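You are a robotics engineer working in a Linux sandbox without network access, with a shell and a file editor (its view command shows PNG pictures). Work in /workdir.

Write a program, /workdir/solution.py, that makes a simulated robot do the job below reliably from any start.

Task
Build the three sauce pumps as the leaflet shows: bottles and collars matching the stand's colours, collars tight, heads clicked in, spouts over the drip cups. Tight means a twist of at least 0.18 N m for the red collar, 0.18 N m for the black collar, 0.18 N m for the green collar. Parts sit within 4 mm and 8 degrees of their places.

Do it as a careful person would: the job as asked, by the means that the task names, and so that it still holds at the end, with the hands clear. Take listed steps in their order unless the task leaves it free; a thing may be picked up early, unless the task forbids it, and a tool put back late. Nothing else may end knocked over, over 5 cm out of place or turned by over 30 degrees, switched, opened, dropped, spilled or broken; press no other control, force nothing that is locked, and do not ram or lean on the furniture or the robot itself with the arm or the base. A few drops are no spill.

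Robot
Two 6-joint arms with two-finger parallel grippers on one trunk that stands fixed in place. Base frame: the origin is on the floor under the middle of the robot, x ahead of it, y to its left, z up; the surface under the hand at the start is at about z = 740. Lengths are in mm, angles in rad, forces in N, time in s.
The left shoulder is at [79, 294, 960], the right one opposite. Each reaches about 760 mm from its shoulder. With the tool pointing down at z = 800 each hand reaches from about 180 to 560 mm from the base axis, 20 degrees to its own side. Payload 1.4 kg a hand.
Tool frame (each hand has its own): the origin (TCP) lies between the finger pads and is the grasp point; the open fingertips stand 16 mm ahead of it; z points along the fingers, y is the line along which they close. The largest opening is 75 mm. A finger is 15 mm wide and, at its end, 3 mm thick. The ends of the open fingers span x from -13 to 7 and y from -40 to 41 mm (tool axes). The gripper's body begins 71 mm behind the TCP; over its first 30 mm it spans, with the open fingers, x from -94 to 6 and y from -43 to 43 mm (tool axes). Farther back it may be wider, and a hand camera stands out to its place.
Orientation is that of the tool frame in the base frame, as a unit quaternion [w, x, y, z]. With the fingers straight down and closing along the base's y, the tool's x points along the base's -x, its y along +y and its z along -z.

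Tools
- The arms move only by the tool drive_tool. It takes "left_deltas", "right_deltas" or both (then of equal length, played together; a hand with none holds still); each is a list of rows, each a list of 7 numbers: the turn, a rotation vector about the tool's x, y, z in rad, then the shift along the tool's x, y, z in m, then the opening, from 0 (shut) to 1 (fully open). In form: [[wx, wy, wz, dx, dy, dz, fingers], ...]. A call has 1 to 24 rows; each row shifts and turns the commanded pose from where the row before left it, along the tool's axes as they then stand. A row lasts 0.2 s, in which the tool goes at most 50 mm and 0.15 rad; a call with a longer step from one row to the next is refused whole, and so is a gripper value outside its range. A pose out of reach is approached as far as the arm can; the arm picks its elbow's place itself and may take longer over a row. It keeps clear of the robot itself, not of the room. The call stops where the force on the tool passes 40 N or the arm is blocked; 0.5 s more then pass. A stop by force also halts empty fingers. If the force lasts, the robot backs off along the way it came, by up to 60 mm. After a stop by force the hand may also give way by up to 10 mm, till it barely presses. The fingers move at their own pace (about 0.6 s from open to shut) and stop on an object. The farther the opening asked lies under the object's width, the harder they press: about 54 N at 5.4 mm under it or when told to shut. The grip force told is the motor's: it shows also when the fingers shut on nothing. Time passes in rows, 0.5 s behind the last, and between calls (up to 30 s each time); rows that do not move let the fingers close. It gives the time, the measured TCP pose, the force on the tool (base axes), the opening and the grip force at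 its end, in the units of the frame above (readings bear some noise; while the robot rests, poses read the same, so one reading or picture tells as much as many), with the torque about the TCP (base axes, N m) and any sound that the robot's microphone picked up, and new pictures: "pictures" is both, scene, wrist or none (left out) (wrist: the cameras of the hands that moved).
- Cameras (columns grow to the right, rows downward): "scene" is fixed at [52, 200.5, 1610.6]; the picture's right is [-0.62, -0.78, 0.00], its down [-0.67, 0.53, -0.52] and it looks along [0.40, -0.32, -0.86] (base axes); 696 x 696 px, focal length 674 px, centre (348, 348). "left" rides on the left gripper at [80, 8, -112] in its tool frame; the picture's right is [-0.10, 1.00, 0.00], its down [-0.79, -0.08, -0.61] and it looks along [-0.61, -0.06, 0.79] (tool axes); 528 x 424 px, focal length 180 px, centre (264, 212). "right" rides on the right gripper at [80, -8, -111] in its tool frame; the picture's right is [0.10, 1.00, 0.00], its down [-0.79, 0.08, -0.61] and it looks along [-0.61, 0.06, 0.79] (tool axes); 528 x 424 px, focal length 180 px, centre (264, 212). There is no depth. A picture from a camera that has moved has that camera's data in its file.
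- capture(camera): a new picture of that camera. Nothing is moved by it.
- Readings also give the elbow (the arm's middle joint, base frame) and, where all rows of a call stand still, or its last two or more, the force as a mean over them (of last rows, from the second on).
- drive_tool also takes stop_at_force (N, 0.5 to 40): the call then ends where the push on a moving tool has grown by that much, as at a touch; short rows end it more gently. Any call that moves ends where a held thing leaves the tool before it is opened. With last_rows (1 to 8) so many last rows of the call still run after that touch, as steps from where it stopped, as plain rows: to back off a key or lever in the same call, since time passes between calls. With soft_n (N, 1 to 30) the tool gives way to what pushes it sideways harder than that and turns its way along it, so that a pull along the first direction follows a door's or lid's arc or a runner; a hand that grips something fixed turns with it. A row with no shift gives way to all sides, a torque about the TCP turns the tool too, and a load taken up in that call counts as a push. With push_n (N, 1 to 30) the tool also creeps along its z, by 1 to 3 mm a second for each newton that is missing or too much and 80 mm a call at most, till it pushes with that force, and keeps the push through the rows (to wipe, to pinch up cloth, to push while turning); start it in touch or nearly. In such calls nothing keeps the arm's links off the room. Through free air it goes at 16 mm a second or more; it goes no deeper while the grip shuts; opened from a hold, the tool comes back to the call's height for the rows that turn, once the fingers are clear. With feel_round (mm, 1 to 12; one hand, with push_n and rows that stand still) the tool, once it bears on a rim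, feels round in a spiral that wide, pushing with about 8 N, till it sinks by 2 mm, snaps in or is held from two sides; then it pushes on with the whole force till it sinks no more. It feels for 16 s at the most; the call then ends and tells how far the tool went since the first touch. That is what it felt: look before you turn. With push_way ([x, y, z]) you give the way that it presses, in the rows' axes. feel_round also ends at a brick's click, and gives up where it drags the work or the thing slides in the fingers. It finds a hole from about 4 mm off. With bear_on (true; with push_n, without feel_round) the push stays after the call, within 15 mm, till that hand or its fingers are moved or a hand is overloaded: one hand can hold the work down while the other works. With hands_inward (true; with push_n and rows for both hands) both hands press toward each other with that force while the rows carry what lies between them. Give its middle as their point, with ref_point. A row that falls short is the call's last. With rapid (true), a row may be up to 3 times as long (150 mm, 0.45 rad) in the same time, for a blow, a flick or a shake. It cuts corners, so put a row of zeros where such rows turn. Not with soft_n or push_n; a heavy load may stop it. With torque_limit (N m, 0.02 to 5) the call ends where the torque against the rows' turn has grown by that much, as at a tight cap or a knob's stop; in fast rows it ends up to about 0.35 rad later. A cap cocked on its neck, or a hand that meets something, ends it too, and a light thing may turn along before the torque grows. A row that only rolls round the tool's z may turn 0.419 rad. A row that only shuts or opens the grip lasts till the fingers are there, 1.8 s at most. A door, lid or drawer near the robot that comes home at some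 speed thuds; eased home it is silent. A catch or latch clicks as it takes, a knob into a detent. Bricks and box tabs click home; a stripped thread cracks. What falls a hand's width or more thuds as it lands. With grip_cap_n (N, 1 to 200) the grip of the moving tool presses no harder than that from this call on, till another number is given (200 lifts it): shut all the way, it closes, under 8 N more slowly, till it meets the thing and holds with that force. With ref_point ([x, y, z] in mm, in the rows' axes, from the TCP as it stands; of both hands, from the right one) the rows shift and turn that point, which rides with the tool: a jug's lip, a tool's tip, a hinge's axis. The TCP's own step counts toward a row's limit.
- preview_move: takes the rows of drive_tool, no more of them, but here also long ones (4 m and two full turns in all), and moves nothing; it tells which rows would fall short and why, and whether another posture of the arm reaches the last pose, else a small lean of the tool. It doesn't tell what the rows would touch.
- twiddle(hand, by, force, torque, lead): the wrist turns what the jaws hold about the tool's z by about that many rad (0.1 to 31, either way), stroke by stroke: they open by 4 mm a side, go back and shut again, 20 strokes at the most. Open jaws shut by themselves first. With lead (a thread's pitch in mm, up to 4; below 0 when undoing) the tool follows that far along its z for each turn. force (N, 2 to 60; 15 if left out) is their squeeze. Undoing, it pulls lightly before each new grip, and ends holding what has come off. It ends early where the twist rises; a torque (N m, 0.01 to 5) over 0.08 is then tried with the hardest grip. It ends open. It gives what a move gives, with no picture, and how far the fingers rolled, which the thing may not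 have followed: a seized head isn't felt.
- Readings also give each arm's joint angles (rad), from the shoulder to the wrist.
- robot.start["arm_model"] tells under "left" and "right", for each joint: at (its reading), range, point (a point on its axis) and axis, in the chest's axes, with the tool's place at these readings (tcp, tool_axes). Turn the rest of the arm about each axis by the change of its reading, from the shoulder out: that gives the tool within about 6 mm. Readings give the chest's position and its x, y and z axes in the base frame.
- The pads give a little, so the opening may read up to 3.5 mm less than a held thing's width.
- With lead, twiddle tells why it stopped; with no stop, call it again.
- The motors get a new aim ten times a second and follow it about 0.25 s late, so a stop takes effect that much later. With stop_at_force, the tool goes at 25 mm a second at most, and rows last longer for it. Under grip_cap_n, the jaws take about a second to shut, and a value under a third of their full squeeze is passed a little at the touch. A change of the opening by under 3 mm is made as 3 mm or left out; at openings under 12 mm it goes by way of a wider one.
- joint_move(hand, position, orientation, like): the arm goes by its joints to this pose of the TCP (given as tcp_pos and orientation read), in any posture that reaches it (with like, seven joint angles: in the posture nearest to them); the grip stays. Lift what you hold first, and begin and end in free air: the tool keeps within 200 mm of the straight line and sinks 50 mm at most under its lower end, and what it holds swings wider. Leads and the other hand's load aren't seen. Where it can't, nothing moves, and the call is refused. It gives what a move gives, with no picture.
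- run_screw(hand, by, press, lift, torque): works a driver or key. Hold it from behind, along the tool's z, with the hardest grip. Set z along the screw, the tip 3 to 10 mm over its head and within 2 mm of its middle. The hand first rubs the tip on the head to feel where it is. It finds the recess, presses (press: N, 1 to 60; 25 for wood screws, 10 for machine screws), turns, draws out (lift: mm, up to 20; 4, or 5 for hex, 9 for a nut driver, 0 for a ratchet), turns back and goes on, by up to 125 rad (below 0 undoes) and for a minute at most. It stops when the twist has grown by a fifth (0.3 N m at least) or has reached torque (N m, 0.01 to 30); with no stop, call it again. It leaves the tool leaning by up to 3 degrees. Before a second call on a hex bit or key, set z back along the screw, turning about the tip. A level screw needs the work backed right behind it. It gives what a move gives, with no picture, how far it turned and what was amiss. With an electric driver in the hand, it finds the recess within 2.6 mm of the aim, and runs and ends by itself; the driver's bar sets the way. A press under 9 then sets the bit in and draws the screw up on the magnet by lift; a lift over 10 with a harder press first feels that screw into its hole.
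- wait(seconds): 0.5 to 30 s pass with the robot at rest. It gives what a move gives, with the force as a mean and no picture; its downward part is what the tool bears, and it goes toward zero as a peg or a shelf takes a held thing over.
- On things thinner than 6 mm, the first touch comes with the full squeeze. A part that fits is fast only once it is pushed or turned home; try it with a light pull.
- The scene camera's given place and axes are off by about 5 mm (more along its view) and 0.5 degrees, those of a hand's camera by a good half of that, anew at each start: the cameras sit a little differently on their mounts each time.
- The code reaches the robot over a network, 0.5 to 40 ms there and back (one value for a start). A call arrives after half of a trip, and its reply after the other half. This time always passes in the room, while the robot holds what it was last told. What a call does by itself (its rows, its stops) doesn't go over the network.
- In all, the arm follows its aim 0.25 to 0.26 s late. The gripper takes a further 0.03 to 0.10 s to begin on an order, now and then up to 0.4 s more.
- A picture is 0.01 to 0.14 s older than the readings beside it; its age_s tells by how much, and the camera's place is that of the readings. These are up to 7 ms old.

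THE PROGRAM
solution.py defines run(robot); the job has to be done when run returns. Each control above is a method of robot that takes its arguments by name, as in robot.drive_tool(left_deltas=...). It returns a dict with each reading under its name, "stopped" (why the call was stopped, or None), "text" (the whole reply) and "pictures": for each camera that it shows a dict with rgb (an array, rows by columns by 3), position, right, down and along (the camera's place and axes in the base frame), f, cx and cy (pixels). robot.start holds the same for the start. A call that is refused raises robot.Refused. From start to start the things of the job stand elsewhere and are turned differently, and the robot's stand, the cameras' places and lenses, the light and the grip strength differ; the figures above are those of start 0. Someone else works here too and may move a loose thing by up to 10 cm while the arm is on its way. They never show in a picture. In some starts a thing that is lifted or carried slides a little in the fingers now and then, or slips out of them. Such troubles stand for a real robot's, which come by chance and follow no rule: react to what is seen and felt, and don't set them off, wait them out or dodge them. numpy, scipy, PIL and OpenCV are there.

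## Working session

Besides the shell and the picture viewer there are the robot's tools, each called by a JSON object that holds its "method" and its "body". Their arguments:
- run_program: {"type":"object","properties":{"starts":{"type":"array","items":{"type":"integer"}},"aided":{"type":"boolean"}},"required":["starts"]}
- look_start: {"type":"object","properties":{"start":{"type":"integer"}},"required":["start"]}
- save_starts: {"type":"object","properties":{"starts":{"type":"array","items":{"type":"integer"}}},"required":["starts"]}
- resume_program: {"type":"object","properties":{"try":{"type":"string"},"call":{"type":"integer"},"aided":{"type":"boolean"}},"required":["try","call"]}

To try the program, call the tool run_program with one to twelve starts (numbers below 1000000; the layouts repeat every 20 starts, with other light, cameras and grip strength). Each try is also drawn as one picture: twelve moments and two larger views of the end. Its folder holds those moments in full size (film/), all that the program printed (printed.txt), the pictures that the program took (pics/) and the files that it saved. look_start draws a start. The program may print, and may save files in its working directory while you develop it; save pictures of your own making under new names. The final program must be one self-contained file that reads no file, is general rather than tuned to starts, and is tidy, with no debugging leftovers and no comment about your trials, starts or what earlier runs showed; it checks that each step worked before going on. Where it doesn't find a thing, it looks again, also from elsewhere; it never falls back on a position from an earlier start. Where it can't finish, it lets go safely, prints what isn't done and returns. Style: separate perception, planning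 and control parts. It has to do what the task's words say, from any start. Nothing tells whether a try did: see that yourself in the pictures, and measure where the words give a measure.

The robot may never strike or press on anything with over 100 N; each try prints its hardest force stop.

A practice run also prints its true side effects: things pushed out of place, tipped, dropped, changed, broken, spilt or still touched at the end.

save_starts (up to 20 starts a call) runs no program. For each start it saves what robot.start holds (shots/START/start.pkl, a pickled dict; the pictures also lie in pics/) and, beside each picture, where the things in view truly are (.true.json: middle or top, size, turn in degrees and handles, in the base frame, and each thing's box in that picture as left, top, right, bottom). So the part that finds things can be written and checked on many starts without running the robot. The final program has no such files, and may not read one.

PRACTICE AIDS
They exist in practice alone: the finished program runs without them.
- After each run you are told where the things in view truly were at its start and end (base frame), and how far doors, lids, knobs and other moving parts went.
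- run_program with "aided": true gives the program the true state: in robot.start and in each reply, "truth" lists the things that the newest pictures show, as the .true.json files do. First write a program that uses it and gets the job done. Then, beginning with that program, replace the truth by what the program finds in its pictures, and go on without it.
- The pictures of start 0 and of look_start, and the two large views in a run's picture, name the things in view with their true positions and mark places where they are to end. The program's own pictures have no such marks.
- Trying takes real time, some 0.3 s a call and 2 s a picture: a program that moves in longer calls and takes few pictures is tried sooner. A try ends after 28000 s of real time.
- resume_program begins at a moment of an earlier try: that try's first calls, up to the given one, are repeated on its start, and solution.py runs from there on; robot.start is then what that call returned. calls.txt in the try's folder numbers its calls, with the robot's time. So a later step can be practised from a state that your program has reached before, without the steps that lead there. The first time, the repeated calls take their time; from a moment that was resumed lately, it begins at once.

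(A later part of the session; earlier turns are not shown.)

```bash
cd /workdir; cat src/c_kinematics.py src/d_vision.py
```

```text
from b_models import *

# ======================================================================================================================
# Kinematics, and the difference between an arm's readings and where it truly is
# ======================================================================================================================

JOINT_LOW = np.array([-2.583, -1.536, 0.035, -1.536, 0.035, -2.059])
JOINT_HIGH = np.array([3.019, 2.059, 3.054, 1.536, 3.107, 2.059])
UPPER_ARM, FOREARM, WRIST_LINK, ELBOW_SET, SHOULDER_SET = 264.0, 252.25, 74.0, np.arctan2(60, 245), 20.0
LEAST_BEND = 0.35
WRIST_IN_TOOL = np.array([-44.0, 0.0, -166.29])


def step_pose(pose, step, pivot):
    """The pose after a small turn step[:3] about the pivot and a shift step[3:]."""
    return shift(step[3:]) @ turned(pose, rot(step[:3]), pivot)


def pose_step(a, b):
    """The turn about a's origin and the shift that take pose a to pose b."""
    turn = rotvec(b[..., :3, :3] @ np.swapaxes(a[..., :3, :3], -1, -2))
    return np.concatenate([turn, b[..., :3, 3] - a[..., :3, 3]], -1)


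class Chain:
    """One arm as its readings describe it, in the robot's base frame. side is 1 for left and -1 for right."""

    def __init__(self, side):
        self.side, self.root = side, np.array([60.0, 300.0 * side, 960.0])

    def joints_at(self, q):
        """Shoulder, elbow, the wrist's first joint and its middle, and the axes of the link between the last two."""
        pitch = np.cumsum(q[..., 1:4], -1) - (0, ELBOW_SET, 0)
        lengths = np.array([UPPER_ARM, FOREARM, WRIST_LINK])
        out, up = (np.concatenate([np.zeros_like(pitch[..., :1]), np.cumsum(lengths * f(pitch), -1)], -1)
                   for f in (np.sin, np.cos))
        plane = rot_about(EZ, -self.side * q[..., 0])
        points = self.root + (SHOULDER_SET + out[..., None]) * plane[..., None, :, 0] + up[..., None] * EZ
        return points, plane @ rot_about(EY, pitch[..., 2])

    def forward(self, q):
        points, link = self.joints_at(q)
        axes = link @ rot_about(EX, -self.side * (q[..., 4] - np.pi / 2)) @ rot_about(EZ, -self.side * q[..., 5])
        return frame(axes, points[..., 3, :] - axes @ WRIST_IN_TOOL)

    def inverse(self, pose):
        """Joint angles for tool poses, and how far the arm is from being stretched out."""
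        wrist = apply(pose, WRIST_IN_TOOL) - self.root
        azimuth = heading(wrist)
        axes = rot_about(EZ, -azimuth) @ pose[..., :3, :3]
        pitch = np.arctan2(axes[..., 0, 2], axes[..., 2, 2]) % (2 * np.pi)
        out = norm(wrist[..., :2]) - SHOULDER_SET - WRIST_LINK * np.sin(pitch)
        up = wrist[..., 2] - WRIST_LINK * np.cos(pitch)
        bend = np.arccos(np.clip((out ** 2 + up ** 2 - UPPER_ARM ** 2 - FOREARM ** 2) / (2 * UPPER_ARM * FOREARM), -1, 1))
        shoulder = np.arctan2(out, up) - np.arctan2(FOREARM * np.sin(bend), UPPER_ARM + FOREARM * np.cos(bend))
        q = np.stack([-self.side * azimuth, shoulder, bend + ELBOW_SET, pitch - shoulder - bend - ELBOW_SET,
                      np.pi / 2 + self.side * np.arcsin(np.clip(axes[..., 1, 2], -1, 1)),
                      -self.side * np.arctan2(axes[..., 1, 0], axes[..., 1, 1])], -1)
        return q, UPPER_ARM + FOREARM - np.hypot(out, up)

    def sharpen(self, q, position):
        """Joint readings made to agree with the finer reading of the tool's position."""
        around = self.forward(q + np.vstack([np.zeros(6), np.eye(6) * 1e-4]))[:, :3, 3]
        jacobian = (around[1:] - around[0]).T / 1e-4
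        return q + jacobian.T @ np.linalg.solve(jacobian @ jacobian.T + 100 * np.eye(3), position - around[0])

    @staticmethod
    def loads(q):
        """The arm's own weight as it bears on each joint, roughly in N m."""
        pitch = np.cumsum(q[..., 1:4], -1) - (0, ELBOW_SET, 0)
        hand = 1.3 * np.sin(pitch[..., 2]) * (0.4 + 0.6 * np.sin(q[..., 4]))
        elbow = hand + 4.5 * np.sin(pitch[..., 1])
        shoulder = elbow + 8.0 * np.sin(pitch[..., 0])
        return np.stack([0 * hand, shoulder, elbow, hand, 0.7 * np.cos(pitch[..., 2]) * np.cos(q[..., 4]), 0 * hand], -1)


class Calibration:
    """Learns from located pictures where an arm's tool truly is on the board for given readings.

    Its numbers: the robot's pose (6), joint offsets (6), joint give per load (6) and an offset of the tool (6).
    """

    SPREAD = np.r_[[0.015] * 3, [20.0] * 3, [0.05] * 6, [0.002] * 6, [0.004] * 3, [1.5] * 3]
    SCATTER = np.r_[[0.003] * 3, [0.8] * 3]

    def __init__(self, chain, base_pose):
        self.chain, self.base_guess = chain, base_pose
        self.numbers, self.covariance = np.zeros(len(self.SPREAD)), np.diag(self.SPREAD ** 2)
        self.readings, self.poses, self.weights = [], [], []

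    def _base(self, numbers):
        return step_pose(self.base_guess, numbers[:6], apply(self.base_guess, self.chain.root))

    def _true_joints(self, q, numbers):
        return q + numbers[6:12] + numbers[12:18] * self.chain.loads(q)

    def tool(self, q, numbers=None):
        numbers = self.numbers if numbers is None else numbers
        offset = frame(rot(numbers[18:21]), numbers[21:])
        return self._base(numbers) @ self.chain.forward(self._true_joints(q, numbers)) @ offset

    def links(self, q):
        """Shoulder, elbow, the wrist's first joint, its middle and the end of its motor."""
        points, link = self.chain.joints_at(self._true_joints(q, self.numbers))
        points = np.concatenate([points, points[..., 3:, :] - 70 * link[..., None, :, 0]], -2)
        base = self._base(self.numbers)
        return points @ base[:3, :3].T + base[:3, 3]

    def solve(self, pose):
        """The readings for tool poses, and the room that they leave to the arm's limits (below 0: out of reach)."""
        offset = frame(rot(self.numbers[18:21]), self.numbers[21:])
        true, stretch = self.chain.inverse(inverse(self._base(self.numbers)) @ pose @ inverse(offset))
        q = 2 * true - self._true_joints(true, self.numbers)
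        q = q + true - self._true_joints(q, self.numbers)
        room = np.min([np.minimum(a - JOINT_LOW, JOINT_HIGH - a).min(-1) for a in (q, true)], 0)
        bend = np.minimum(q[..., 2], true[..., 2]) - ELBOW_SET
        return q, np.minimum(np.minimum(room, 0.7 * (bend - LEAST_BEND)), stretch / 15)

    def _jacobian(self, q):
        now = self.tool(q)
        steps = np.diag(self.SPREAD * 1e-3)
        return np.stack([pose_step(now, self.tool(q, self.numbers + s)) / s.sum() for s in steps], -1)

    def doubt(self, q):
        """Covariance of the tool's pose at these readings."""
        jacobian = self._jacobian(q)
        return jacobian @ self.covariance @ jacobian.T + np.diag(self.SCATTER ** 2)

    def learn(self, q, pose, information):
        """Takes in a tool pose that was seen at readings q."""
        self.readings.append(q)
        self.poses.append(pose)
        self.weights.append(np.linalg.inv(np.linalg.inv(information) + np.diag(self.SCATTER ** 2)))
        q, poses, weights = np.array(self.readings), np.array(self.poses), np.array(self.weights)
        for _ in range(3 if len(q) < 6 else 1):
            miss, jacobian = pose_step(self.tool(q), poses), self._jacobian(q)
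            trust = 1 / (1 + np.einsum("ni,nij,nj->n", miss, weights, miss) / 40) if len(q) > 5 else np.ones(len(q))
            weighted = np.swapaxes(jacobian, 1, 2) @ weights * trust[:, None, None]
            self.covariance = np.linalg.inv((weighted @ jacobian).sum(0) + np.diag(self.SPREAD ** -2))
            self.numbers = self.numbers + self.covariance @ (np.einsum("nki,ni->k", weighted, miss)
                                                             - self.numbers / self.SPREAD ** 2)


LINK_RADII = (50.0, 55.0, 42.0, 42.0)
LINK_SHAPES = [link_shape(*size) for size in zip((UPPER_ARM, FOREARM, WRIST_LINK, 70), LINK_RADII)]


class ArmState:
    """What is known of one arm: its readings, its calibration, its camera's mount and what it holds."""

    def __init__(self, name, base_pose):
        self.name, self.side = name, 1 if name == "left" else -1
        self.chain = Chain(self.side)
        self.model = Calibration(self.chain, base_pose)
        self.q, self.opening = np.zeros(6), MAX_OPENING
        self.mount = np.eye(4)
        self.held, self.site, self.in_hand = None, np.zeros(3), np.eye(4)
        self.seen_at, self.seen_miss = np.zeros(6), np.zeros(6)

    def miss(self, q):
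        """What the calibration missed at the last located picture; that holds for readings near it."""
        return self.seen_miss * np.exp(-0.5 * (norm(q - self.seen_at) / 0.6) ** 2)

    @property
    def tool(self):
        modelled = self.model.tool(self.q)
        return step_pose(modelled, self.miss(self.q), modelled[:3, 3])

    @property
    def root(self):
        return self.model.links(np.zeros(6))[0] - SHOULDER_SET * EX

    def readings_for(self, pose):
        """The joint readings at which the tool truly has this pose."""
        return self.model.solve(step_pose(pose, -self.miss(self.model.solve(pose)[0]), pose[:3, 3]))[0]

    def saw_tool_at(self, pose, information):
        self.model.learn(self.q, pose, information)
        self.seen_at, self.seen_miss = self.q, pose_step(self.model.tool(self.q), pose)

    def link_bodies(self):
        joints = self.model.links(self.q)
        return [Body(shape, frame(axes_from(b - a, across(b - a)), a))
                for shape, a, b in zip(LINK_SHAPES, joints, joints[1:])]

    def bodies(self):
        return GRIPPER.bodies(self.tool, self.opening) + self.link_bodies()
from c_kinematics import *

# ======================================================================================================================
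# Perception: pictures, and fitting models to their edges
# ======================================================================================================================

OPPONENTS = np.array([[1 / 3, 1 / 3, 1 / 3], [1, -1, 0], [0.5, 0.5, -1]], np.float32)
PALETTE = np.array([(150, 150, 150), (125, 92, 70), (190, 40, 35), (70, 145, 55), (45, 43, 42), (185, 150, 40),
                    (205, 205, 198), (150, 150, 150), (205, 203, 192), (0, 0, 0)]) @ OPPONENTS.T


def contrast_tables():
    """For each pair of materials: the change of colour to look for, and how much the opposite change counts."""
    count = len(PALETTE)
    change, opposite = np.zeros((count, count, 3)), np.zeros((count, count))
    for a, b in itertools.product(range(UNKNOWN), repeat=2):
        d = PALETTE[a] - PALETTE[b]
        if norm(d[1:]) > 15:
            brightness = 0.0 if {a, b} & {GREY, COIL} else 0.5 if BLACK in (a, b) else 0.15
            change[a, b] = unit(d * (brightness, 1, 1))
        elif abs(d[0]) > 30:
            change[a, b, 0], opposite[a, b] = 0.6 * np.sign(d[0]), 0.5 * (abs(d[0]) < 80)
        else:
            change[a, b, 0], opposite[a, b] = 0.4, 1
    return change, opposite


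EDGE_CHANGE, EDGE_OPPOSITE = contrast_tables()


def white_balance(rgb):
    pixels, gain = rgb[::4, ::4].reshape(-1, 3).astype(np.float32), np.ones(3)
    for tolerance in (0.25, 0.12, 0.06):
        balanced = pixels * gain
        level = balanced.mean(1)
        grey = (np.ptp(balanced, axis=1) < tolerance * level) & (level > 80) & (pixels.max(1) < 245)
        if grey.sum() > 50:
            gain = gain / np.median(balanced[grey] / level[grey, None], 0)
    return gain.astype(np.float32)


def picture_pose(picture):
    """Where a picture says that its camera is, in the robot's base frame."""
    u, _, vt = np.linalg.svd(np.c_[picture["right"], picture["down"], picture["along"]])
    return frame(u @ vt, picture["position"])


class View:
    """A picture, its camera's pose, and the parts of the robot that may stand in it."""

    def __init__(self, picture, pose, riders=(), others=()):
        self.rgb, self.pose = np.asarray(picture["rgb"], np.uint8), pose
        self.focal, self.centre = picture["f"], np.array([picture["cx"], picture["cy"]]) - 0.5
        self.size = np.array(self.rgb.shape[1::-1])
        self.gain = white_balance(self.rgb)
        self.riders, self.others = list(riders), list(others)

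    @property
    def eye(self):
        return self.pose[:3, 3]

    @property
    def robot(self):
        """riders are given in the camera's frame and go with it; others stand in the room."""
        return [Body(b.shape, self.pose @ b.pose) for b in self.riders] + self.others

    def balanced(self):
        return self.rgb * self.gain

    def project(self, points, pose=None):
        local = apply(inverse(self.pose if pose is None else pose), points)
        return local[..., :2] / np.maximum(local[..., 2:], 1e-3) * self.focal + self.centre, local[..., 2]

    def rays(self, pixels):
        return np.c_[(pixels - self.centre) / self.focal, np.ones(len(pixels))] @ self.pose[:3, :3].T

    def inside(self, pixels, depth, border=3):
        return (depth > 15) & ((pixels > border) & (pixels < self.size - 1 - border)).all(-1)

    def colours(self, pixels):
        """Brightness, red against green and yellow against blue at a table of places."""
        low = np.clip(pixels.min((0, 1)).astype(int) - 3, 0, self.size - 2)
        high = np.clip(pixels.max((0, 1)).astype(int) + 5, low + 2, self.size)
        patch = cv2.transform(self.rgb[low[1]:high[1], low[0]:high[0]].astype(np.float32), OPPONENTS * self.gain)
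        return sample(cv2.GaussianBlur(patch, (0, 0), 0.6), pixels - low, cv2.INTER_CUBIC)

    def covered(self, bodies, grow=0):
        """Mask of the pixels in which these bodies stand."""
        mask = np.zeros(self.rgb.shape[:2], np.uint8)
        for body in bodies:
            for solid in body.shape.solids:
                local = in_front(apply(inverse(self.pose) @ body.pose, solid.corners))
                if len(local) > 2:
                    pixels = np.clip(local[:, :2] / local[:, 2:] * self.focal + self.centre, -1e4, 1e4)
                    cv2.fillConvexPoly(mask, cv2.convexHull(np.round(pixels * 4).astype(np.int32)), 1, shift=2)
        return cv2.dilate(mask, np.ones((2 * grow + 1,) * 2, np.uint8)) > 0


def in_front(corners, near=10.0):
    """The corners of a convex solid in a camera's frame, cut off just before the lens."""
    front, back = corners[corners[:, 2] >= near], corners[corners[:, 2] < near]
    a, b = front[:, None], back[None]
    return np.vstack([front, (a + (b - a) * (a[..., 2:] - near) / (a[..., 2:] - b[..., 2:])).reshape(-1, 3)])


def sample(image, pixels, how=cv2.INTER_LINEAR):
    """The image's values at a table of places."""
    return cv2.remap(image, pixels.astype(np.float32), None, how, borderMode=cv2.BORDER_REPLICATE)


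def edge_points(body, eye):
    """Points on a body's edges and outlines, their directions, and which of them exist from this eye."""
    edges = body.shape.edges
    points, directions = apply(body.pose, edges[:, :3]), edges[:, 3:6] @ body.pose[:3, :3].T
    rod = edges[:, 6] > 0
    found = [(points[~rod], directions[~rod], np.ones((~rod).sum(), bool))]
    middle, axis, radius, slope = points[rod], directions[rod], edges[rod, 6:7], edges[rod, 7:8]
    height = np.sum((eye - middle) * axis, -1, keepdims=True)
    toward = eye - middle - height * axis
    cosine = np.clip((radius + slope * height) / np.maximum(norm(toward)[:, None], 1e-6), -1, 1)
    for side in (1, -1):
        outward = cosine * unit(toward) + side * np.sqrt(1 - cosine ** 2) * np.cross(axis, unit(toward))
        found.append((middle + radius * outward, unit(axis + slope * outward), np.abs(cosine[:, 0]) < 0.97))
    return [np.concatenate(column) for column in zip(*found)]


class Edges:
    """The edge samples of some bodies that a view should show, with the materials on either side of them."""

    def __init__(self, view, bodies, scene):
        points, directions, exists = map(np.concatenate, zip(*[edge_points(b, view.eye) for b in bodies]))
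        pixels, depth = view.project(points)
        index = np.flatnonzero(exists & view.inside(pixels, depth))
        cells = np.floor(np.c_[pixels[index] / 2.5, points[index] / 12]) @ (1, 1e3, 1e6, 1e8, 1e10)
        index = index[np.unique(cells, return_index=True)[1]]
        points, pixels, depth = points[index], pixels[index], depth[index]
        tangents = unit(view.project(points + 0.5 * directions[index])[0] - pixels)
        normals = tangents[:, ::-1] * (-1, 1)
        aside = normals * np.maximum(0.8, 0.6 * view.focal / depth)[:, None]
        hit, material, _ = first_hits(list(scene) + view.robot, view.eye,
                                      view.rays(np.vstack([pixels, pixels + aside, pixels - aside])),
                                      np.repeat([0.5, 0, 0], len(pixels)))
        sides = material.reshape(3, -1)[1:].T
        seen = (hit[:len(pixels)] > depth - 1) & (sides != UNKNOWN).all(1)
        self.view, self.index, self.sides = view, index[seen], sides[seen]
        self.points, self.pixels, self.normals = points[seen], pixels[seen], normals[seen]
        self.telling = self.sides[:, 0] != self.sides[:, 1]

    def __len__(self):
        return len(self.points)

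    def search(self, reach):
        """Offsets along each normal at which the picture has an edge of the right kind, and its strength there."""
        steps = np.arange(-reach - 1, reach + 1.01, 0.5)
        if not len(self):
            return np.zeros((2, 0, len(steps) - 4))
        lines = self.pixels[:, None] + steps[:, None] * self.normals[:, None]
        tangents = (self.normals[:, ::-1] * (1, -1))[:, None]
        profile = self.view.colours(np.vstack([lines - tangents, lines, lines + tangents]))
        profile = profile.reshape(3, len(self), len(steps), 3).mean(0)
        rise = np.einsum("ntc,nc->nt", profile[:, 2:] - profile[:, :-2], EDGE_CHANGE[tuple(self.sides.T)])
        rise = np.maximum(rise, -rise * EDGE_OPPOSITE[tuple(self.sides.T)][:, None])
        before, here, after = rise[:, :-2], rise[:, 1:-1], rise[:, 2:]
        peak = (here > before) & (here >= after) & (here > 0)
        offsets = steps[2:-2] + 0.25 * peak * (before - after) / np.minimum(before - 2 * here + after, -1e-6)
        return offsets, here * peak * np.where(self.telling, 1, 0.5)[:, None]

    def jacobian(self, pivot):
        """How far each sample goes along its normal for a small turn about the pivot and a shift of its body."""
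        local = apply(inverse(self.view.pose), self.points)
        slope = np.c_[self.normals, -np.sum(self.normals * local[:, :2], -1) / local[:, 2]]
        slope = slope * self.view.focal / local[:, 2:] @ self.view.pose[:3, :3].T
        return np.c_[np.cross(self.points - pivot, slope), slope]


def match(offsets, strengths, expected, width):
    """For each sample: the way to the best edge near where it is expected, and how well that agrees (0 to 1)."""
    agreement = strengths ** 2 / (strengths ** 2 + 25) * np.exp(-0.5 * ((offsets - expected[:, None]) / width) ** 2)
    best = (np.arange(len(offsets)), (agreement * np.sqrt(strengths)).argmax(1))
    return offsets[best] - expected, agreement[best]


@dataclass
class Fit:
    pose: np.ndarray
    information: np.ndarray
    count: int = 0
    support: float = 0.0


def fit_pose(pose, pivot_in_pose, covariance, measure, widths):
    """Moves a pose from its guess till edges agree. measure(pose, pivot) gives pairs of Edges and their Jacobian."""
    guess, prior = pose, np.linalg.inv(covariance)
    fit = Fit(pose, np.zeros((6, 6)))
    for width in widths:
        pivot = apply(pose, pivot_in_pose)
        pairs = [(edges, jacobian) for edges, jacobian in measure(pose, pivot) if len(edges)]
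        if not pairs:
            break
        offsets, strengths = map(np.concatenate, zip(*[edges.search(np.ceil(2.5 * width)) for edges, _ in pairs]))
        jacobian, telling = np.vstack([j for _, j in pairs]), np.concatenate([edges.telling for edges, _ in pairs])
        drift, step = pose_step(guess @ shift(pivot_in_pose), pose @ shift(pivot_in_pose)), np.zeros(6)
        for _ in range(6):
            miss, agreement = match(offsets, strengths, jacobian @ step, width)
            weights = agreement * (telling | (width < 2.5)) / width ** 2
            information = jacobian.T @ (jacobian * weights[:, None])
            step = step + np.linalg.solve(information + prior, jacobian.T @ (weights * miss) - prior @ (drift + step))
        pose = step_pose(pose, step, pivot)
        fit = Fit(pose, information, int(telling.sum()), agreement[telling].sum() / max(telling.sum(), 1))
    return fit


def spread(turn, way):
    return np.diag(np.repeat([turn, way], 3) ** 2.0)


def fit_camera(view, landmarks, scene, covariance, widths, pivot=np.zeros(3)):
    """Corrects a view's pose by the edges of things whose places are known."""
    def measure(pose, about):
        view.pose = pose
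        edges = Edges(view, landmarks, scene)
        return [(edges, -edges.jacobian(about))]

    fit = fit_pose(view.pose, pivot, covariance, measure, widths)
    view.pose = fit.pose
    return fit


def fit_body(views, body, scene, covariance, widths, pivot=None, along=()):
    """The pose near the body's at which its edges agree best with the views.

    scene holds the other bodies, and along those that move as one with it.
    """
    def measure(pose, about):
        trials = [Body(b.shape, pose @ inverse(body.pose) @ b.pose) for b in (body, *along)]
        found = [Edges(view, trials, list(scene) + trials) for view in views]
        return [(edges, edges.jacobian(about)) for edges in found]

    return fit_pose(body.pose, body.shape.centre if pivot is None else pivot, covariance, measure, widths)


def brownness(view):
    """Per pixel, from -1 to 1: whether it has the board's colour; 0 where the robot stands."""
    red, green, blue = cv2.split(cv2.GaussianBlur(view.balanced(), (0, 0), 1.0) + 3)
    warm, yellow = np.log(red / green), np.log(green / blue)
    brown = (warm > 0.14) & (warm < 0.55) & (yellow > 0.1) & (yellow < 0.55)
    return np.where(view.covered(view.robot, 2), 0, np.where(brown, 1, -1)).astype(np.float32)


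def board_probes():
    """Points on and around the board, and whether they are brown (1) or not (-1)."""
    x, y = np.meshgrid(np.arange(-210.0, 211, 20), np.arange(-410.0, 411, 20))
    on_board = (np.abs(x) < BOARD_HALF[0]) & (np.abs(y) < BOARD_HALF[1])
    on_stand = (x > -55) & (x < 95) & (np.abs(y) < 125)
    points = np.stack([x, y, np.where(on_stand, PLATE_Z, 0)], -1).reshape(-1, 3)
    return points, np.where(on_board & ~on_stand, 1.0, -1.0).ravel()


def board_agreement(view, brown, poses):
    """For each of these camera poses: how well the brown in the picture lies where the board would."""
    points, sign = board_probes()
    pixels, depth = view.project(points, poses)
    value = sample(brown, pixels) * view.inside(pixels, depth, 0)
    return np.where(sign > 0, np.where(value < 0, 0.6 * value, value), -np.maximum(value, 0)).sum(-1)


def search_camera(view, covariance, pivot=np.zeros(3)):
    """Brings a view's pose near to the truth when its guess may be far off."""
    random = np.random.default_rng(0)
    brown = cv2.GaussianBlur(brownness(view), (0, 0), 1.5)
    anchor, prior = view.pose @ shift(pivot), np.linalg.inv(covariance)
    mean, scatter = np.zeros(6), covariance
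    for _ in range(7):
        steps = np.vstack([mean, random.multivariate_normal(mean, scatter, 250)])
        poses = frame(rot(steps[:, :3]) @ anchor[:3, :3], anchor[:3, 3] + steps[:, 3:]) @ shift(-pivot)
        score = board_agreement(view, brown, poses) - 1.5 * np.einsum("ni,ij,nj->n", steps, prior, steps)
        best = np.argsort(-score)[:20]
        mean, scatter = steps[best].mean(0), 1.3 * np.cov(steps[best].T) + 0.002 * covariance
    view.pose = poses[best[0]]


def find_board(view):
    """The robot's base frame as seen from the board, from a view whose pose is given in the base frame."""
    brown = cv2.GaussianBlur(brownness(view), (0, 0), 3)
    best = np.array([480.0, -100.0, 0.0])
    for reach, count in (((240, 360, 0.6), (13, 19, 7)), ((40, 40, 0.15), (9, 9, 7)), ((10, 10, 0.04), (7, 7, 7))):
        grid = np.stack(np.meshgrid(*[np.linspace(-r, r, n) for r, n in zip(reach, count)]), -1).reshape(-1, 3) + best
        bases = inverse(upright(np.c_[grid[:, :2], np.full(len(grid), BOARD_IN_BASE_Z)], grid[:, 2]))
        score = np.concatenate([board_agreement(view, brown, part @ view.pose) for part in np.array_split(bases, 8)])
        best, base = grid[score.argmax()], bases[score.argmax()]
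    return base
```

```bash
cd /workdir; cat src/e_world.py src/f_detect.py src/g_paths.py
```

```text
from d_vision import *

# ======================================================================================================================
# Perception: what is known of the room, and where the hands' cameras are in it
# ======================================================================================================================


class World:
    def __init__(self, base_pose):
        self.base_pose = base_pose
        self.arms = [ArmState(name, base_pose) for name in ("left", "right")]
        self.parts, self.obstacles, self.views = [], [], []
        self.scene_pose = None

    def bodies(self, without=()):
        """All that rests in the room."""
        held = [arm.held for arm in self.arms]
        return FIXTURE + self.obstacles + [p for p in self.parts if p not in held and p not in without]

    def all_but(self, part):
        """Everything else that may hide a part, held things too."""
        return FIXTURE + self.obstacles + [p for p in self.parts if p is not part]

    def other(self, arm):
        return self.arms[1 - self.arms.index(arm)]


def fit_mount(arm, pictures, openings):
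    """Finds where the hand's camera sits from the outlines of the fingers."""
    views = [View(picture, arm.mount) for picture in pictures]

    def measure(pose, about):
        pairs = []
        for view, opening in zip(views, openings):
            view.pose, bodies = pose, GRIPPER.bodies(np.eye(4), opening)[:3]
            edges = Edges(view, bodies[:2], bodies)
            pairs.append((edges, -edges.jacobian(about)))
        return pairs

    return fit_pose(arm.mount, np.zeros(3), spread(0.1 * DEG, 1.5), measure, (5, 3, 2, 1, 0.7))


def hand_view(world, arm, picture, unsure=()):
    """A hand camera's picture with its true pose, found from what rests in it; the arm's calibration learns from it."""
    tool_in_camera = inverse(arm.mount)
    guess, pivot = arm.tool @ arm.mount, tool_in_camera[:3, 3]
    view = View(picture, guess, GRIPPER.bodies(tool_in_camera, arm.opening)[:3], world.other(arm).bodies())
    scene, doubt = world.bodies(), arm.model.doubt(arm.q)
    if arm.held:
        scene = scene + [Body(arm.held.shape, arm.tool @ arm.in_hand)]
    blur = view.focal * (np.sqrt(doubt.diagonal()[:3].max()) + np.sqrt(doubt.diagonal()[3:].max()) / 300)
    marks = FIXTURE if len(Edges(view, FIXTURE, scene)) > 350 else world.bodies(unsure)
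    fit = fit_camera(view, marks, scene, doubt, (2.5, 1.2, 0.7), pivot) if blur < 3.5 else Fit(guess, None)
    if fit.support < 0.45:
        first, view.pose = fit, guess
        search_camera(view, 4 * doubt, pivot)
        fit = max(first, fit_camera(view, marks, scene, doubt, (6, 3, 1.5, 1, 0.7), pivot), key=lambda f: f.support)
    view.located = fit.support > 0.33 and fit.count > 25
    view.pose, view.fit = fit.pose if view.located else guess, fit
    if view.located:
        arm.saw_tool_at(view.pose @ tool_in_camera, fit.information / 4 + np.linalg.inv(spread(0.1, 100)))
    return view


def scene_view(world, picture):
    """The fixed camera's picture; its pose is refined whenever the board shows better than before."""
    first = world.scene_pose is None
    view = View(picture, world.base_pose @ picture_pose(picture) if first else world.scene_pose.pose)
    view.others = [body for arm in world.arms for body in arm.bodies()]
    fit = fit_camera(view, FIXTURE, world.bodies(), *((spread(0.03, 15), (8, 4, 2, 1, 0.7)) if first else
                                                      (spread(0.01, 5), (2, 1, 0.7))))
    if first or fit.count * fit.support > world.scene_pose.count * world.scene_pose.support:
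        world.scene_pose = fit
    view.pose, view.fit, view.located = world.scene_pose.pose, fit, world.scene_pose.support > 0.3
    return view
from e_world import *

# ======================================================================================================================
# Perception: finding the loose things
# ======================================================================================================================


STAR = np.array([way for way in itertools.product((-1, 0, 1), repeat=3) if any(way)], float)


def ramp(value, low, high):
    return np.clip((value - low) / (high - low), 0, 1)


def blurred(image, sigma):
    return cv2.GaussianBlur(np.asarray(image, np.float32), (0, 0), sigma)


def find_leaflet(views):
    """The leaflet as a body, from the step in brightness along its outline; None if it does not show."""
    t = np.linspace(-0.92, 0.92, 12)
    u, v = np.r_[t, t, -1 + 0 * t, 1 + 0 * t], np.r_[0 * t, 1 + 0 * t, 0.5 + t / 2, 0.5 + t / 2]
    outward = np.repeat([[0, -1], [0, 1], [-1, 0], [1, 0]], len(t), 0) / (LEAFLET_HALF, LEAFLET_LENGTH)
    pairs = np.vstack([leaflet_face(*(np.c_[u, v] + way * outward).T) for way in (-8, 8)])
    paper = []
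    for view in views:
        level = cv2.morphologyEx(np.log(view.balanced().min(-1) + 10), cv2.MORPH_CLOSE, np.ones((5, 5)))
        paper.append(np.where(view.covered(view.robot + FIXTURE, 3), np.nan, blurred(level, 1)).astype(np.float32))

    def score(places):
        points, total = apply(upright(np.c_[places[:, :2], np.full(len(places), TABLE_Z)], places[:, 2]), pairs), 0
        for view, level in zip(views, paper):
            pixels, depth = view.project(points)
            inner, outer = np.split(np.where(view.inside(pixels, depth), sample(level, pixels), np.nan), 2, 1)
            total = total + np.nansum(np.clip(inner - outer, -0.05, 0.15), 1)
        return total

    grid = np.stack(np.meshgrid(np.arange(140.0, 320, 8), np.arange(-330.0, 331, 8), np.arange(-0.5, 0.51, 0.04)), -1)
    grid = grid.reshape(-1, 3)
    best = grid[np.concatenate([score(part) for part in np.array_split(grid, 8)]).argmax()]
    leaflet = Body(leaflet_shape(), upright((best[0], best[1], TABLE_Z), best[2]))
    fit = fit_body(views, leaflet, FIXTURE, np.diag(np.r_[3e-4, 3e-4, 0.03, 8, 8, 0.1] ** 2), (5, 3, 1.5, 1))
    return Body(leaflet.shape, fit.pose) if fit.support > 0.4 and fit.count > 40 else None


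def render(view, bodies, step=2):
    """Depth and material of these bodies and the table, at every step-th pixel."""
    rows, columns = np.mgrid[:view.size[1] // step, :view.size[0] // step]
    rays = view.rays(np.c_[columns.ravel(), rows.ravel()] * step + (step - 1) / 2)
    covered = view.covered(bodies, 1)[::step, ::step][:rows.shape[0], :rows.shape[1]].ravel()
    depth, material = np.full(len(rays), np.inf), np.zeros(len(rays), int)
    depth[covered], material[covered], _ = first_hits(bodies, view.eye, rays[covered])
    return depth.reshape(rows.shape), material.reshape(rows.shape)


def local_level(image, weight, sigma):
    """The smooth level of an image among the weighted pixels; small things that stand out are left out of it."""
    small, weight = (cv2.resize(a.astype(np.float32), None, fx=0.25, fy=0.25, interpolation=cv2.INTER_AREA)
                     for a in (image * weight, weight))
    small, trust = small / np.maximum(weight, 1e-6), weight
    for tolerance in (0.12, 0.06, 0.04):
        level = blurred(small * trust, sigma / 4) / np.maximum(blurred(trust, sigma / 4), 1e-6)
        trust = weight / (1 + ((small - level) / tolerance) ** 4)
    return cv2.resize(level, image.shape[::-1], interpolation=cv2.INTER_LINEAR)


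class Evidence:
    """For each material and each pixel of a view: whether a part of it shows there (-1 to 1), and how much that says."""

    def __init__(self, view, bodies):
        self.view = view
        depth, behind = render(view, bodies)
        self.depth, self.behind = (cv2.resize(a, tuple(view.size), interpolation=cv2.INTER_NEAREST)
                                   for a in (np.minimum(depth, 1e4).astype(np.float32), behind.astype(np.uint8)))
        self.free = ~view.covered(view.robot, 3)
        self.on_table = self.depth > 9e3
        red, green, blue = cv2.split(np.log(blurred(view.balanced(), 0.7) + 6))
        self.warm, self.yellow, light = red - green, green - blue, (red + green + blue) / 3
        board = (self.behind == BROWN) & self.free & (np.abs(self.warm - 0.3) < 0.15)
        self.light = light - (np.percentile(light[board], 70) if board.sum() > 300 else 4.6)
        self.neutral = 1 - ramp(np.hypot(self.warm, self.yellow), 0.14, 0.26)

    def near(self, mask, pixels):
        return cv2.dilate(mask.astype(np.uint8), np.ones((2 * pixels + 1,) * 2, np.uint8)) > 0

    def _coloured(self, material):
        if material == YELLOW:
            return ramp(self.yellow, 0.45, 0.7) * (1 - ramp(self.warm, 0.45, 0.6)) * ramp(self.warm, -0.1, 0.05)
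        return ramp(self.warm, 0.5, 0.75) if material == RED else ramp(-self.warm, 0.15, 0.35)

    def _black(self):
        share = (1 - ramp(np.hypot(self.warm, self.yellow) + 0.12 * self.light, 0.12, 0.24)) * ramp(-self.light, -0.1, 0.3)
        return share, np.where((self.behind == GREY) & ~self.on_table & (share > 0.3), 0.1, 1)

    def _white(self):
        table = self.on_table & self.free & (self.neutral > 0.5) & (self.light > -0.1)
        tint = self.warm + self.yellow
        stands_out = self.light - local_level(self.light, table, 14) + tint - local_level(tint, table, 20)
        on_board = self.neutral * ramp(self.light, -0.25, 0.1)
        share = np.where(self.on_table, self.neutral * (0.3 * ramp(np.abs(stands_out), 0.03, 0.1) +
                                                        0.7 * ramp(stands_out, 0.03, 0.12)), on_board)
        unclear = self.near(self.on_table, 1) & self.near(~self.on_table, 1) | (self.behind == GREY) & ~self.on_table
        return share, np.where(unclear & (self.neutral > 0.5), 0, np.where(self.on_table, 0.6, 1))

    def _coil(self):
        level = self.view.balanced().mean(-1)
        speckle = blurred(np.abs(level - cv2.medianBlur(level, 5)), 1.0)
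        plain = self.free & ((self.behind == BROWN) | self.on_table)
        speckle = speckle / max(np.median(speckle[plain]), 0.25)
        borders = cv2.morphologyEx(self.behind, cv2.MORPH_GRADIENT, np.ones((5, 5), np.uint8)) > 0
        greyer = 1 - ramp(self.warm + self.yellow, 0.25, 0.5)
        share = np.where(self.on_table, 1, greyer) * ramp(speckle, 1.4, 3.2)
        return share, np.where((borders | ~plain) & (share > 0.3), 0.03, 1)

    def votes(self, material):
        """Weighted vote, weight and depth of what is known, as the channels of one image."""
        if material in (RED, GREEN, YELLOW):
            share, weight = self._coloured(material), 1.0
        else:
            share, weight = {BLACK: self._black, WHITE: self._white, COIL: self._coil}[material]()
        unclear = self.near(self.behind == material, 1) | self.near((self.behind == PAPER) | (self.behind == UNKNOWN), 3)
        weight = weight * self.free * np.where(unclear, share < 0.3, 1)
        weight = weight * (1 - 0.7 * sum(self._coloured(m) for m in (RED, GREEN, YELLOW) if m != material).clip(0, 1))
        return cv2.merge([np.asarray(a, np.float32) for a in ((2 * share - 1) * weight, weight, self.depth)])


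def vote(evidence, images, points):
    """How much the views agree that a table of points lies within parts, from -1 to 1."""
    total = np.zeros(points.shape[:-1] + (2,), np.float32)
    for seen, image in zip(evidence, images):
        view = seen.view
        local = cv2.transform(points, inverse(view.pose)[:3].astype(np.float32))
        depth = np.maximum(local[..., 2], 1)
        pixels = local[..., :2] * (np.float32(view.focal) / depth)[..., None] + view.centre.astype(np.float32)
        found = cv2.remap(image, pixels, None, cv2.INTER_NEAREST)
        sharpness = (depth > 15) * (depth < found[..., 2] + 3) / (1 + (depth / np.float32(1.6 * view.focal)) ** 2)
        total += found[..., :2] * sharpness[..., None]
    return total[..., 0] / (total[..., 1] + 0.35)


class Cloud:
    """The votes of some views for one material, on a grid over a part of the room."""

    def __init__(self, evidence, material, low, high, step):
        self.low, self.step = np.asarray(low, float), step
        self.points = np.stack(np.meshgrid(*[np.arange(a, b, step, dtype=np.float32) for a, b in zip(low, high)],
                                           indexing="ij"), -1)
        table = self.points.reshape(len(self.points), -1, 3)
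        self.values = vote(evidence, [seen.votes(material) for seen in evidence], table).reshape(self.points.shape[:3])

    def at(self, points):
        places = np.moveaxis((points - self.low) / self.step, -1, 0)
        return ndimage.map_coordinates(self.values, places, order=1, cval=-1.0)

    def clear(self, body, margin):
        """Takes the votes out of and around a body."""
        corners = (apply(body.pose, body.shape.corners) - self.low) / self.step
        block = tuple(slice(max(int(a) - 3, 0), max(int(b) + 4, 0)) for a, b in zip(corners.min(0), corners.max(0)))
        values = self.values[block]
        distance = body.distance(self.points[block].reshape(-1, 3), margin + 1).reshape(values.shape)
        values[distance < margin] = np.minimum(values[distance < margin], 0)
        values[distance < -1.5] = -1

    def peaks(self, size, count):
        smooth = ndimage.gaussian_filter(self.values, 0.45 * size / self.step, mode="constant", cval=-1)
        found = np.nonzero((smooth == ndimage.maximum_filter(smooth, 5)) & (smooth > 0.02))
        return self.points[found][np.argsort(-smooth[found])[:count]].astype(float)

    def likeness(self, kind, poses):
        """How well a part at each pose fills the votes, stands out from them, and could lie still."""
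        filled = self.at(apply(poses, kind.core)).mean(-1) - np.maximum(self.at(apply(poses, kind.halo)), 0).mean(-1)
        resting = np.exp(40 * (kind.nearest_rest(poses)[..., 2] - 1))
        resting = resting * np.where(poses[..., 2, 2] > 0.9, 2 if kind.stands else 1, 1)
        return filled + 0.08 * resting - 0.02 * np.clip(np.abs(kind.hover(poses)) - 1, 0, 8)

    def matches(self, kind, peak, random):
        """The few poses about a peak at which a part of this kind is most likely, with their likeness."""
        turns = Rotation.random(400 if kind.turns == 0 else 1500, random).as_matrix()
        poses = frame(turns, peak - turns @ kind.anchor)
        poses = np.concatenate([poses, shift(-kind.hover(poses)[:, None] * EZ) @ poses])
        poses, found = poses[np.argsort(-self.likeness(kind, poses))[:200]], []
        while len(poses) and len(found) < 4:
            pose = poses[0]
            unlike = poses[:, :3, 2] @ pose[:3, 2] < 0.7
            poses = poses[unlike | (poses[:, :3, 0] @ pose[:3, 0] < 0.7) & (kind.turns == 1)]
            for scale in 0.75 ** np.arange(9):
                steps = np.vstack([np.zeros(6), random.normal(size=(50, 6))]) * scale * np.repeat([0.22, 5], 3)
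                trials = pose @ shift(kind.anchor) @ frame(rot(steps[:, :3]), steps[:, 3:]) @ shift(-kind.anchor)
                likeness = self.likeness(kind, trials)
                pose = trials[likeness.argmax()]
            found.append((likeness.max(), kind, pose))
        return found


def find_heaps(world, views, low, high):
    """Bodies about what is coloured and too big to be a part, such as a cloth."""
    scene, heaps = world.bodies(), []
    evidence = [Evidence(view, scene) for view in views]
    clouds = [Cloud(evidence, material, low, high, 8.0) for material in (RED, GREEN, YELLOW)]
    labels, count = ndimage.label(ndimage.binary_opening(np.max([cloud.values for cloud in clouds], 0) > 0.3))
    for points in (clouds[0].points[labels == k + 1] for k in range(count)):
        if len(points) > 800:
            shape, cells = Shape(UNKNOWN), np.floor(points[:, :2] / 64)
            for cell in np.unique(cells, axis=0):
                inside = points[(cells == cell).all(1)]
                inside = np.vstack([inside, inside * (1, 1, 0) + TABLE_Z * EZ])
                outer = inside[np.unique((inside @ unit(STAR).T).argmax(0))]
                shape.hull(*[outer + 5 * way for way in np.vstack([np.eye(3), -np.eye(3)])])
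            heaps.append(Body(shape.finish(), np.eye(4)))
    return heaps


def best_views(views, body, count):
    """The views that show the most of a body."""
    def worth(view):
        pixels, depth = view.project(body.middle)
        shown = view.inside(pixels, depth, -30) and len(Edges(view, [body], FIXTURE + [body]))
        return shown * view.focal / (abs(depth) + 100)

    worths = np.array([worth(view) for view in views])
    return [views[k] for k in np.argsort(-worths)[:count] if worths[k] > 0]


def laid_to_rest(kind, pose):
    """The nearest pose at which the part lies still on the ground, or stands plumb in a holder."""
    pose = turned(pose, rot_between(kind.nearest_rest(pose), EZ), apply(pose, kind.anchor))
    hover = kind.hover(pose)
    return shift(-hover * EZ) @ pose if hover < 4 else pose


def fit_part(views, part, scene, turn, way, widths):
    """The best fit near the part's pose; one at rest is preferred to a free one that is hardly better."""
    free = fit_body(views, part, scene, spread(turn, way), widths)
    resting = laid_to_rest(part.kind, free.pose)
    if gap_between(resting, free.pose)[1] > 2.5 * turn:
        return free
    level = fit_body(views, Body(part.shape, resting), scene, np.diag(np.r_[0.004, 0.004, turn, way, way, 0.4] ** 2),
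                     widths[-3:])
    level.support += 0.03
    return max(free, level, key=lambda fit: fit.support)


def find_parts(world, views, wanted, low, high):
    """Adds to the world those of the wanted kinds, all of one material, that the views show."""
    scene, random = world.bodies(), np.random.default_rng(0)
    cloud = Cloud([Evidence(view, scene) for view in views], wanted[0].material, low, high, 4.0)
    for body in scene:
        cloud.clear(body, 0)
    wanted, found = list(wanted), []
    groups = [[option for kind in dict.fromkeys(wanted) for option in cloud.matches(kind, peak, random)]
              for peak in cloud.peaks(wanted[0].thickness, 4 + 2 * len(wanted))]
    while wanted and groups:
        groups = [sorted(((cloud.likeness(kind, pose), kind, pose) for _, kind, pose in group if kind in wanted),
                         key=lambda option: -option[0]) for group in groups]
        groups = sorted(filter(None, groups), key=lambda group: group[0][0])
        if not groups or groups[-1][0][0] < -0.1:
            break
        rivals = groups.pop()
        rivals = [option[1:] for option in rivals[:4] if option[0] > rivals[0][0] - 0.25]
        if rivals[0][0].turns != 1:
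            kind, pose = rivals[0]
            rivals.append((kind, turned(pose, rot(np.pi * pose[:3, 0]), apply(pose, kind.shape.centre))))
        near, judged = best_views(views, Part(*rivals[0]), 7), []
        for kind, pose in rivals:
            fit = fit_part(near, Part(kind, pose), scene, 0.2, 4, (3, 1.5, 1, 0.7))
            judged.append((2 * fit.support + cloud.likeness(kind, fit.pose), fit, kind))
        merit, fit, kind = max(judged, key=lambda entry: entry[0])
        part = Part(kind, fit.pose)
        part.debug = (merit, fit.support, fit.count, sorted(round(j[0], 2) for j in judged))
        if merit > 0.95 and fit.support > 0.3:
            found.append(part)
            wanted.remove(kind)
            scene.append(part)
            cloud.clear(part, 6)
        else:
            world.rejected.append(part)
    world.parts += found
    return found
from f_detect import *

# ======================================================================================================================
# Planning: clearances, paths and places to look from
# ======================================================================================================================


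def clearances(points, bodies, reach):
    """The distance from each point to the table or the nearest body, cut off at reach."""
    flat = points.reshape(-1, 3)
    out = np.minimum(flat[:, 2] - TABLE_Z, reach)
    low, high = flat.min(0) - reach, flat.max(0) + reach
    for body in bodies:
        corners = apply(body.pose, body.shape.corners)
        a, b = corners.min(0), corners.max(0)
        if (a < high).all() and (b > low).all():
            near = np.flatnonzero(flat[:, 2] < b[2] + reach)
            near = near[((flat[near, :2] > a[:2] - reach) & (flat[near, :2] < b[:2] + reach)).all(-1)]
            if len(near):
                out[near] = np.minimum(out[near], body.distance(flat[near], reach))
    return out.reshape(points.shape[:-1])


def tool_pose(position, azimuth, pitch, roll=0.0):
    """Fingers down, then tipped outward by pitch toward the azimuth and rolled about themselves."""
    return frame(rot_about(EZ, azimuth) @ rot_about(EY, np.pi - np.asarray(pitch)) @ rot_about(EZ, roll), position)


class Space:
    """The room as one arm, with what it holds, has to keep clear of it."""

    def __init__(self, world, arm, without=()):
        self.arm = arm
        self.bodies = world.bodies(without) + world.other(arm).bodies()
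        self.points = GRIPPER.points(arm.opening)
        if arm.held:
            self.points = np.vstack([self.points, apply(arm.in_hand, arm.held.skin)])

    def link_clearance(self, q, reach):
        joints = self.arm.model.links(q)
        spots = [(1, 2, t, LINK_RADII[1]) for t in (0.3, 0.55, 0.8)] + [(2, 3, 0, 42), (2, 3, 1, 35), (3, 4, 1, 42)]
        centres = np.stack([joints[:, a] + t * (joints[:, b] - joints[:, a]) for a, b, t, _ in spots], 1)
        return (clearances(centres, self.bodies, reach + LINK_RADII[1]) - [spot[3] for spot in spots]).min(1)

    def clearance(self, q, reach):
        hand = clearances(apply(self.arm.model.tool(q), self.points), self.bodies, reach).min(1)
        return np.minimum(hand, self.link_clearance(q, reach))


def joint_way(a, b):
    """About how far the hand's outer parts travel between two postures."""
    return norm((b - a) * (480, 420, 380, 230, 170, 110))


def plan_path(space, goal, margin=18.0):
    """Postures from the arm's present one to the goal, with free straight ways between them; None without any."""
    model, ends = space.arm.model, np.array([space.arm.q, goal])
    tools, end_room = model.tool(ends), space.clearance(ends, margin)
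    moved = [shift(h * EZ) @ tools for h in (30, 70, 130)] + [tools @ shift(-d * EZ) for d in (40, 100)]
    lifted, room = model.solve(np.concatenate(moved))
    folded = np.concatenate([ends + (0, a, b, c, 0, 0) for a, b, c in (
        (-0.12, 0, 0), (-0.3, 0, 0.15), (-0.6, 0.3, 0.2), (-0.9, 0.6, 0.2), (-0.2, -0.3, 0.3))])
    nodes = np.vstack([ends, lifted[room > 0.02], np.clip(folded, JOINT_LOW + 0.08, JOINT_HIGH - 0.08)])

    def needed(q):
        away = joint_way(q[:, None], ends)
        return np.minimum(margin, (end_room - 1.5 + 0.12 * away).min(1)) - 1e-6

    def free(a, b):
        q = np.linspace(a, b, int(joint_way(a, b) / 14) + 2)
        return all((space.clearance(part, margin) >= needed(part)).all() for part in (q[1::4], q))

    cost, checked = joint_way(nodes[:, None], nodes) + 40, {}
    while True:
        distance, previous = dijkstra(np.where(np.isfinite(cost), cost, 0), indices=0, return_predecessors=True)
        if not np.isfinite(distance[1]):
            return None
        route = [1]
        while route[0] != 0:
            route.insert(0, previous[route[0]])
        for a, b in zip(route, route[1:]):
            if (a, b) not in checked:
                checked[a, b] = free(nodes[a], nodes[b])
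            if not checked[a, b]:
                cost[a, b] = cost[b, a] = np.inf
                break
        else:
            return nodes[route]


def sight_quality(view, points, poses, mask):
    """From 0 to 1: how well a camera at each of the poses would show each point; mask is where its own hand stands."""
    pixels, depth = view.project(points, poses)
    column, row = np.moveaxis(np.clip(pixels, 0, view.size - 1).astype(int), -1, 0)
    off_axis = norm(pixels - view.centre) / view.focal
    return view.inside(pixels, depth, 14) * ~mask[row, column] / (1 + (depth * (1 + 0.25 * off_axis) / 300) ** 3)


def plan_look(world, arm, sample_view, points, earlier, heights, random):
    """Postures, the best first, from which the hand's camera shows these points well and from new sides.

    earlier lists the eye and the quality at each point of the views that there are already.
    """
    count, space = 1500, Space(world, arm)
    low, high = points.min(0)[:2] - (230, 170), points.max(0)[:2] + (40, 170)
    position = np.c_[random.uniform(low, high, (count, 2)), random.uniform(*heights, count)]
    azimuth = heading(position - arm.root) + random.uniform(-0.8, 0.8, count)
    tools = tool_pose(position, azimuth, random.uniform(-0.3, 0.9, count), random.uniform(-2.2, 2.2, count))
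    q, room = arm.model.solve(tools)
    usable = (room > 0.1) & (norm((position - arm.root)[:, :2]) > 260)
    q, cameras = q[usable], tools[usable] @ arm.mount
    if not len(q):
        return
    quality = sight_quality(sample_view, points, cameras, sample_view.covered(sample_view.robot, 8))
    directions = unit(cameras[:, None, :3, 3] - points)
    worth = quality / (1 + sum(seen for _, seen in earlier) ** 2 / 4)
    for eye, seen in earlier:
        worth = worth * (1 - np.minimum(1, 1.5 * seen) * np.exp(12 * (np.sum(directions * unit(eye - points), -1) - 1)))
    effort = 1 + joint_way(q, arm.q) / 2500
    best = np.argsort(-worth.sum(1) / effort)[:60]
    best = best[space.clearance(q[best], 30) >= 25][:20]
    gain = np.array([worth[k] @ in_sight(space.bodies, cameras[k, :3, 3], points) for k in best])
    for k in np.argsort(-gain / effort[best]):
        yield q[best[k]], gain[k]


def in_sight(bodies, eye, points, depth=25.0):
    """Whether nothing stands between the eye and each point, the last bit of the way aside."""
    return first_hits(bodies, eye, points - eye)[0] > 1 - depth / norm(points - eye)
```

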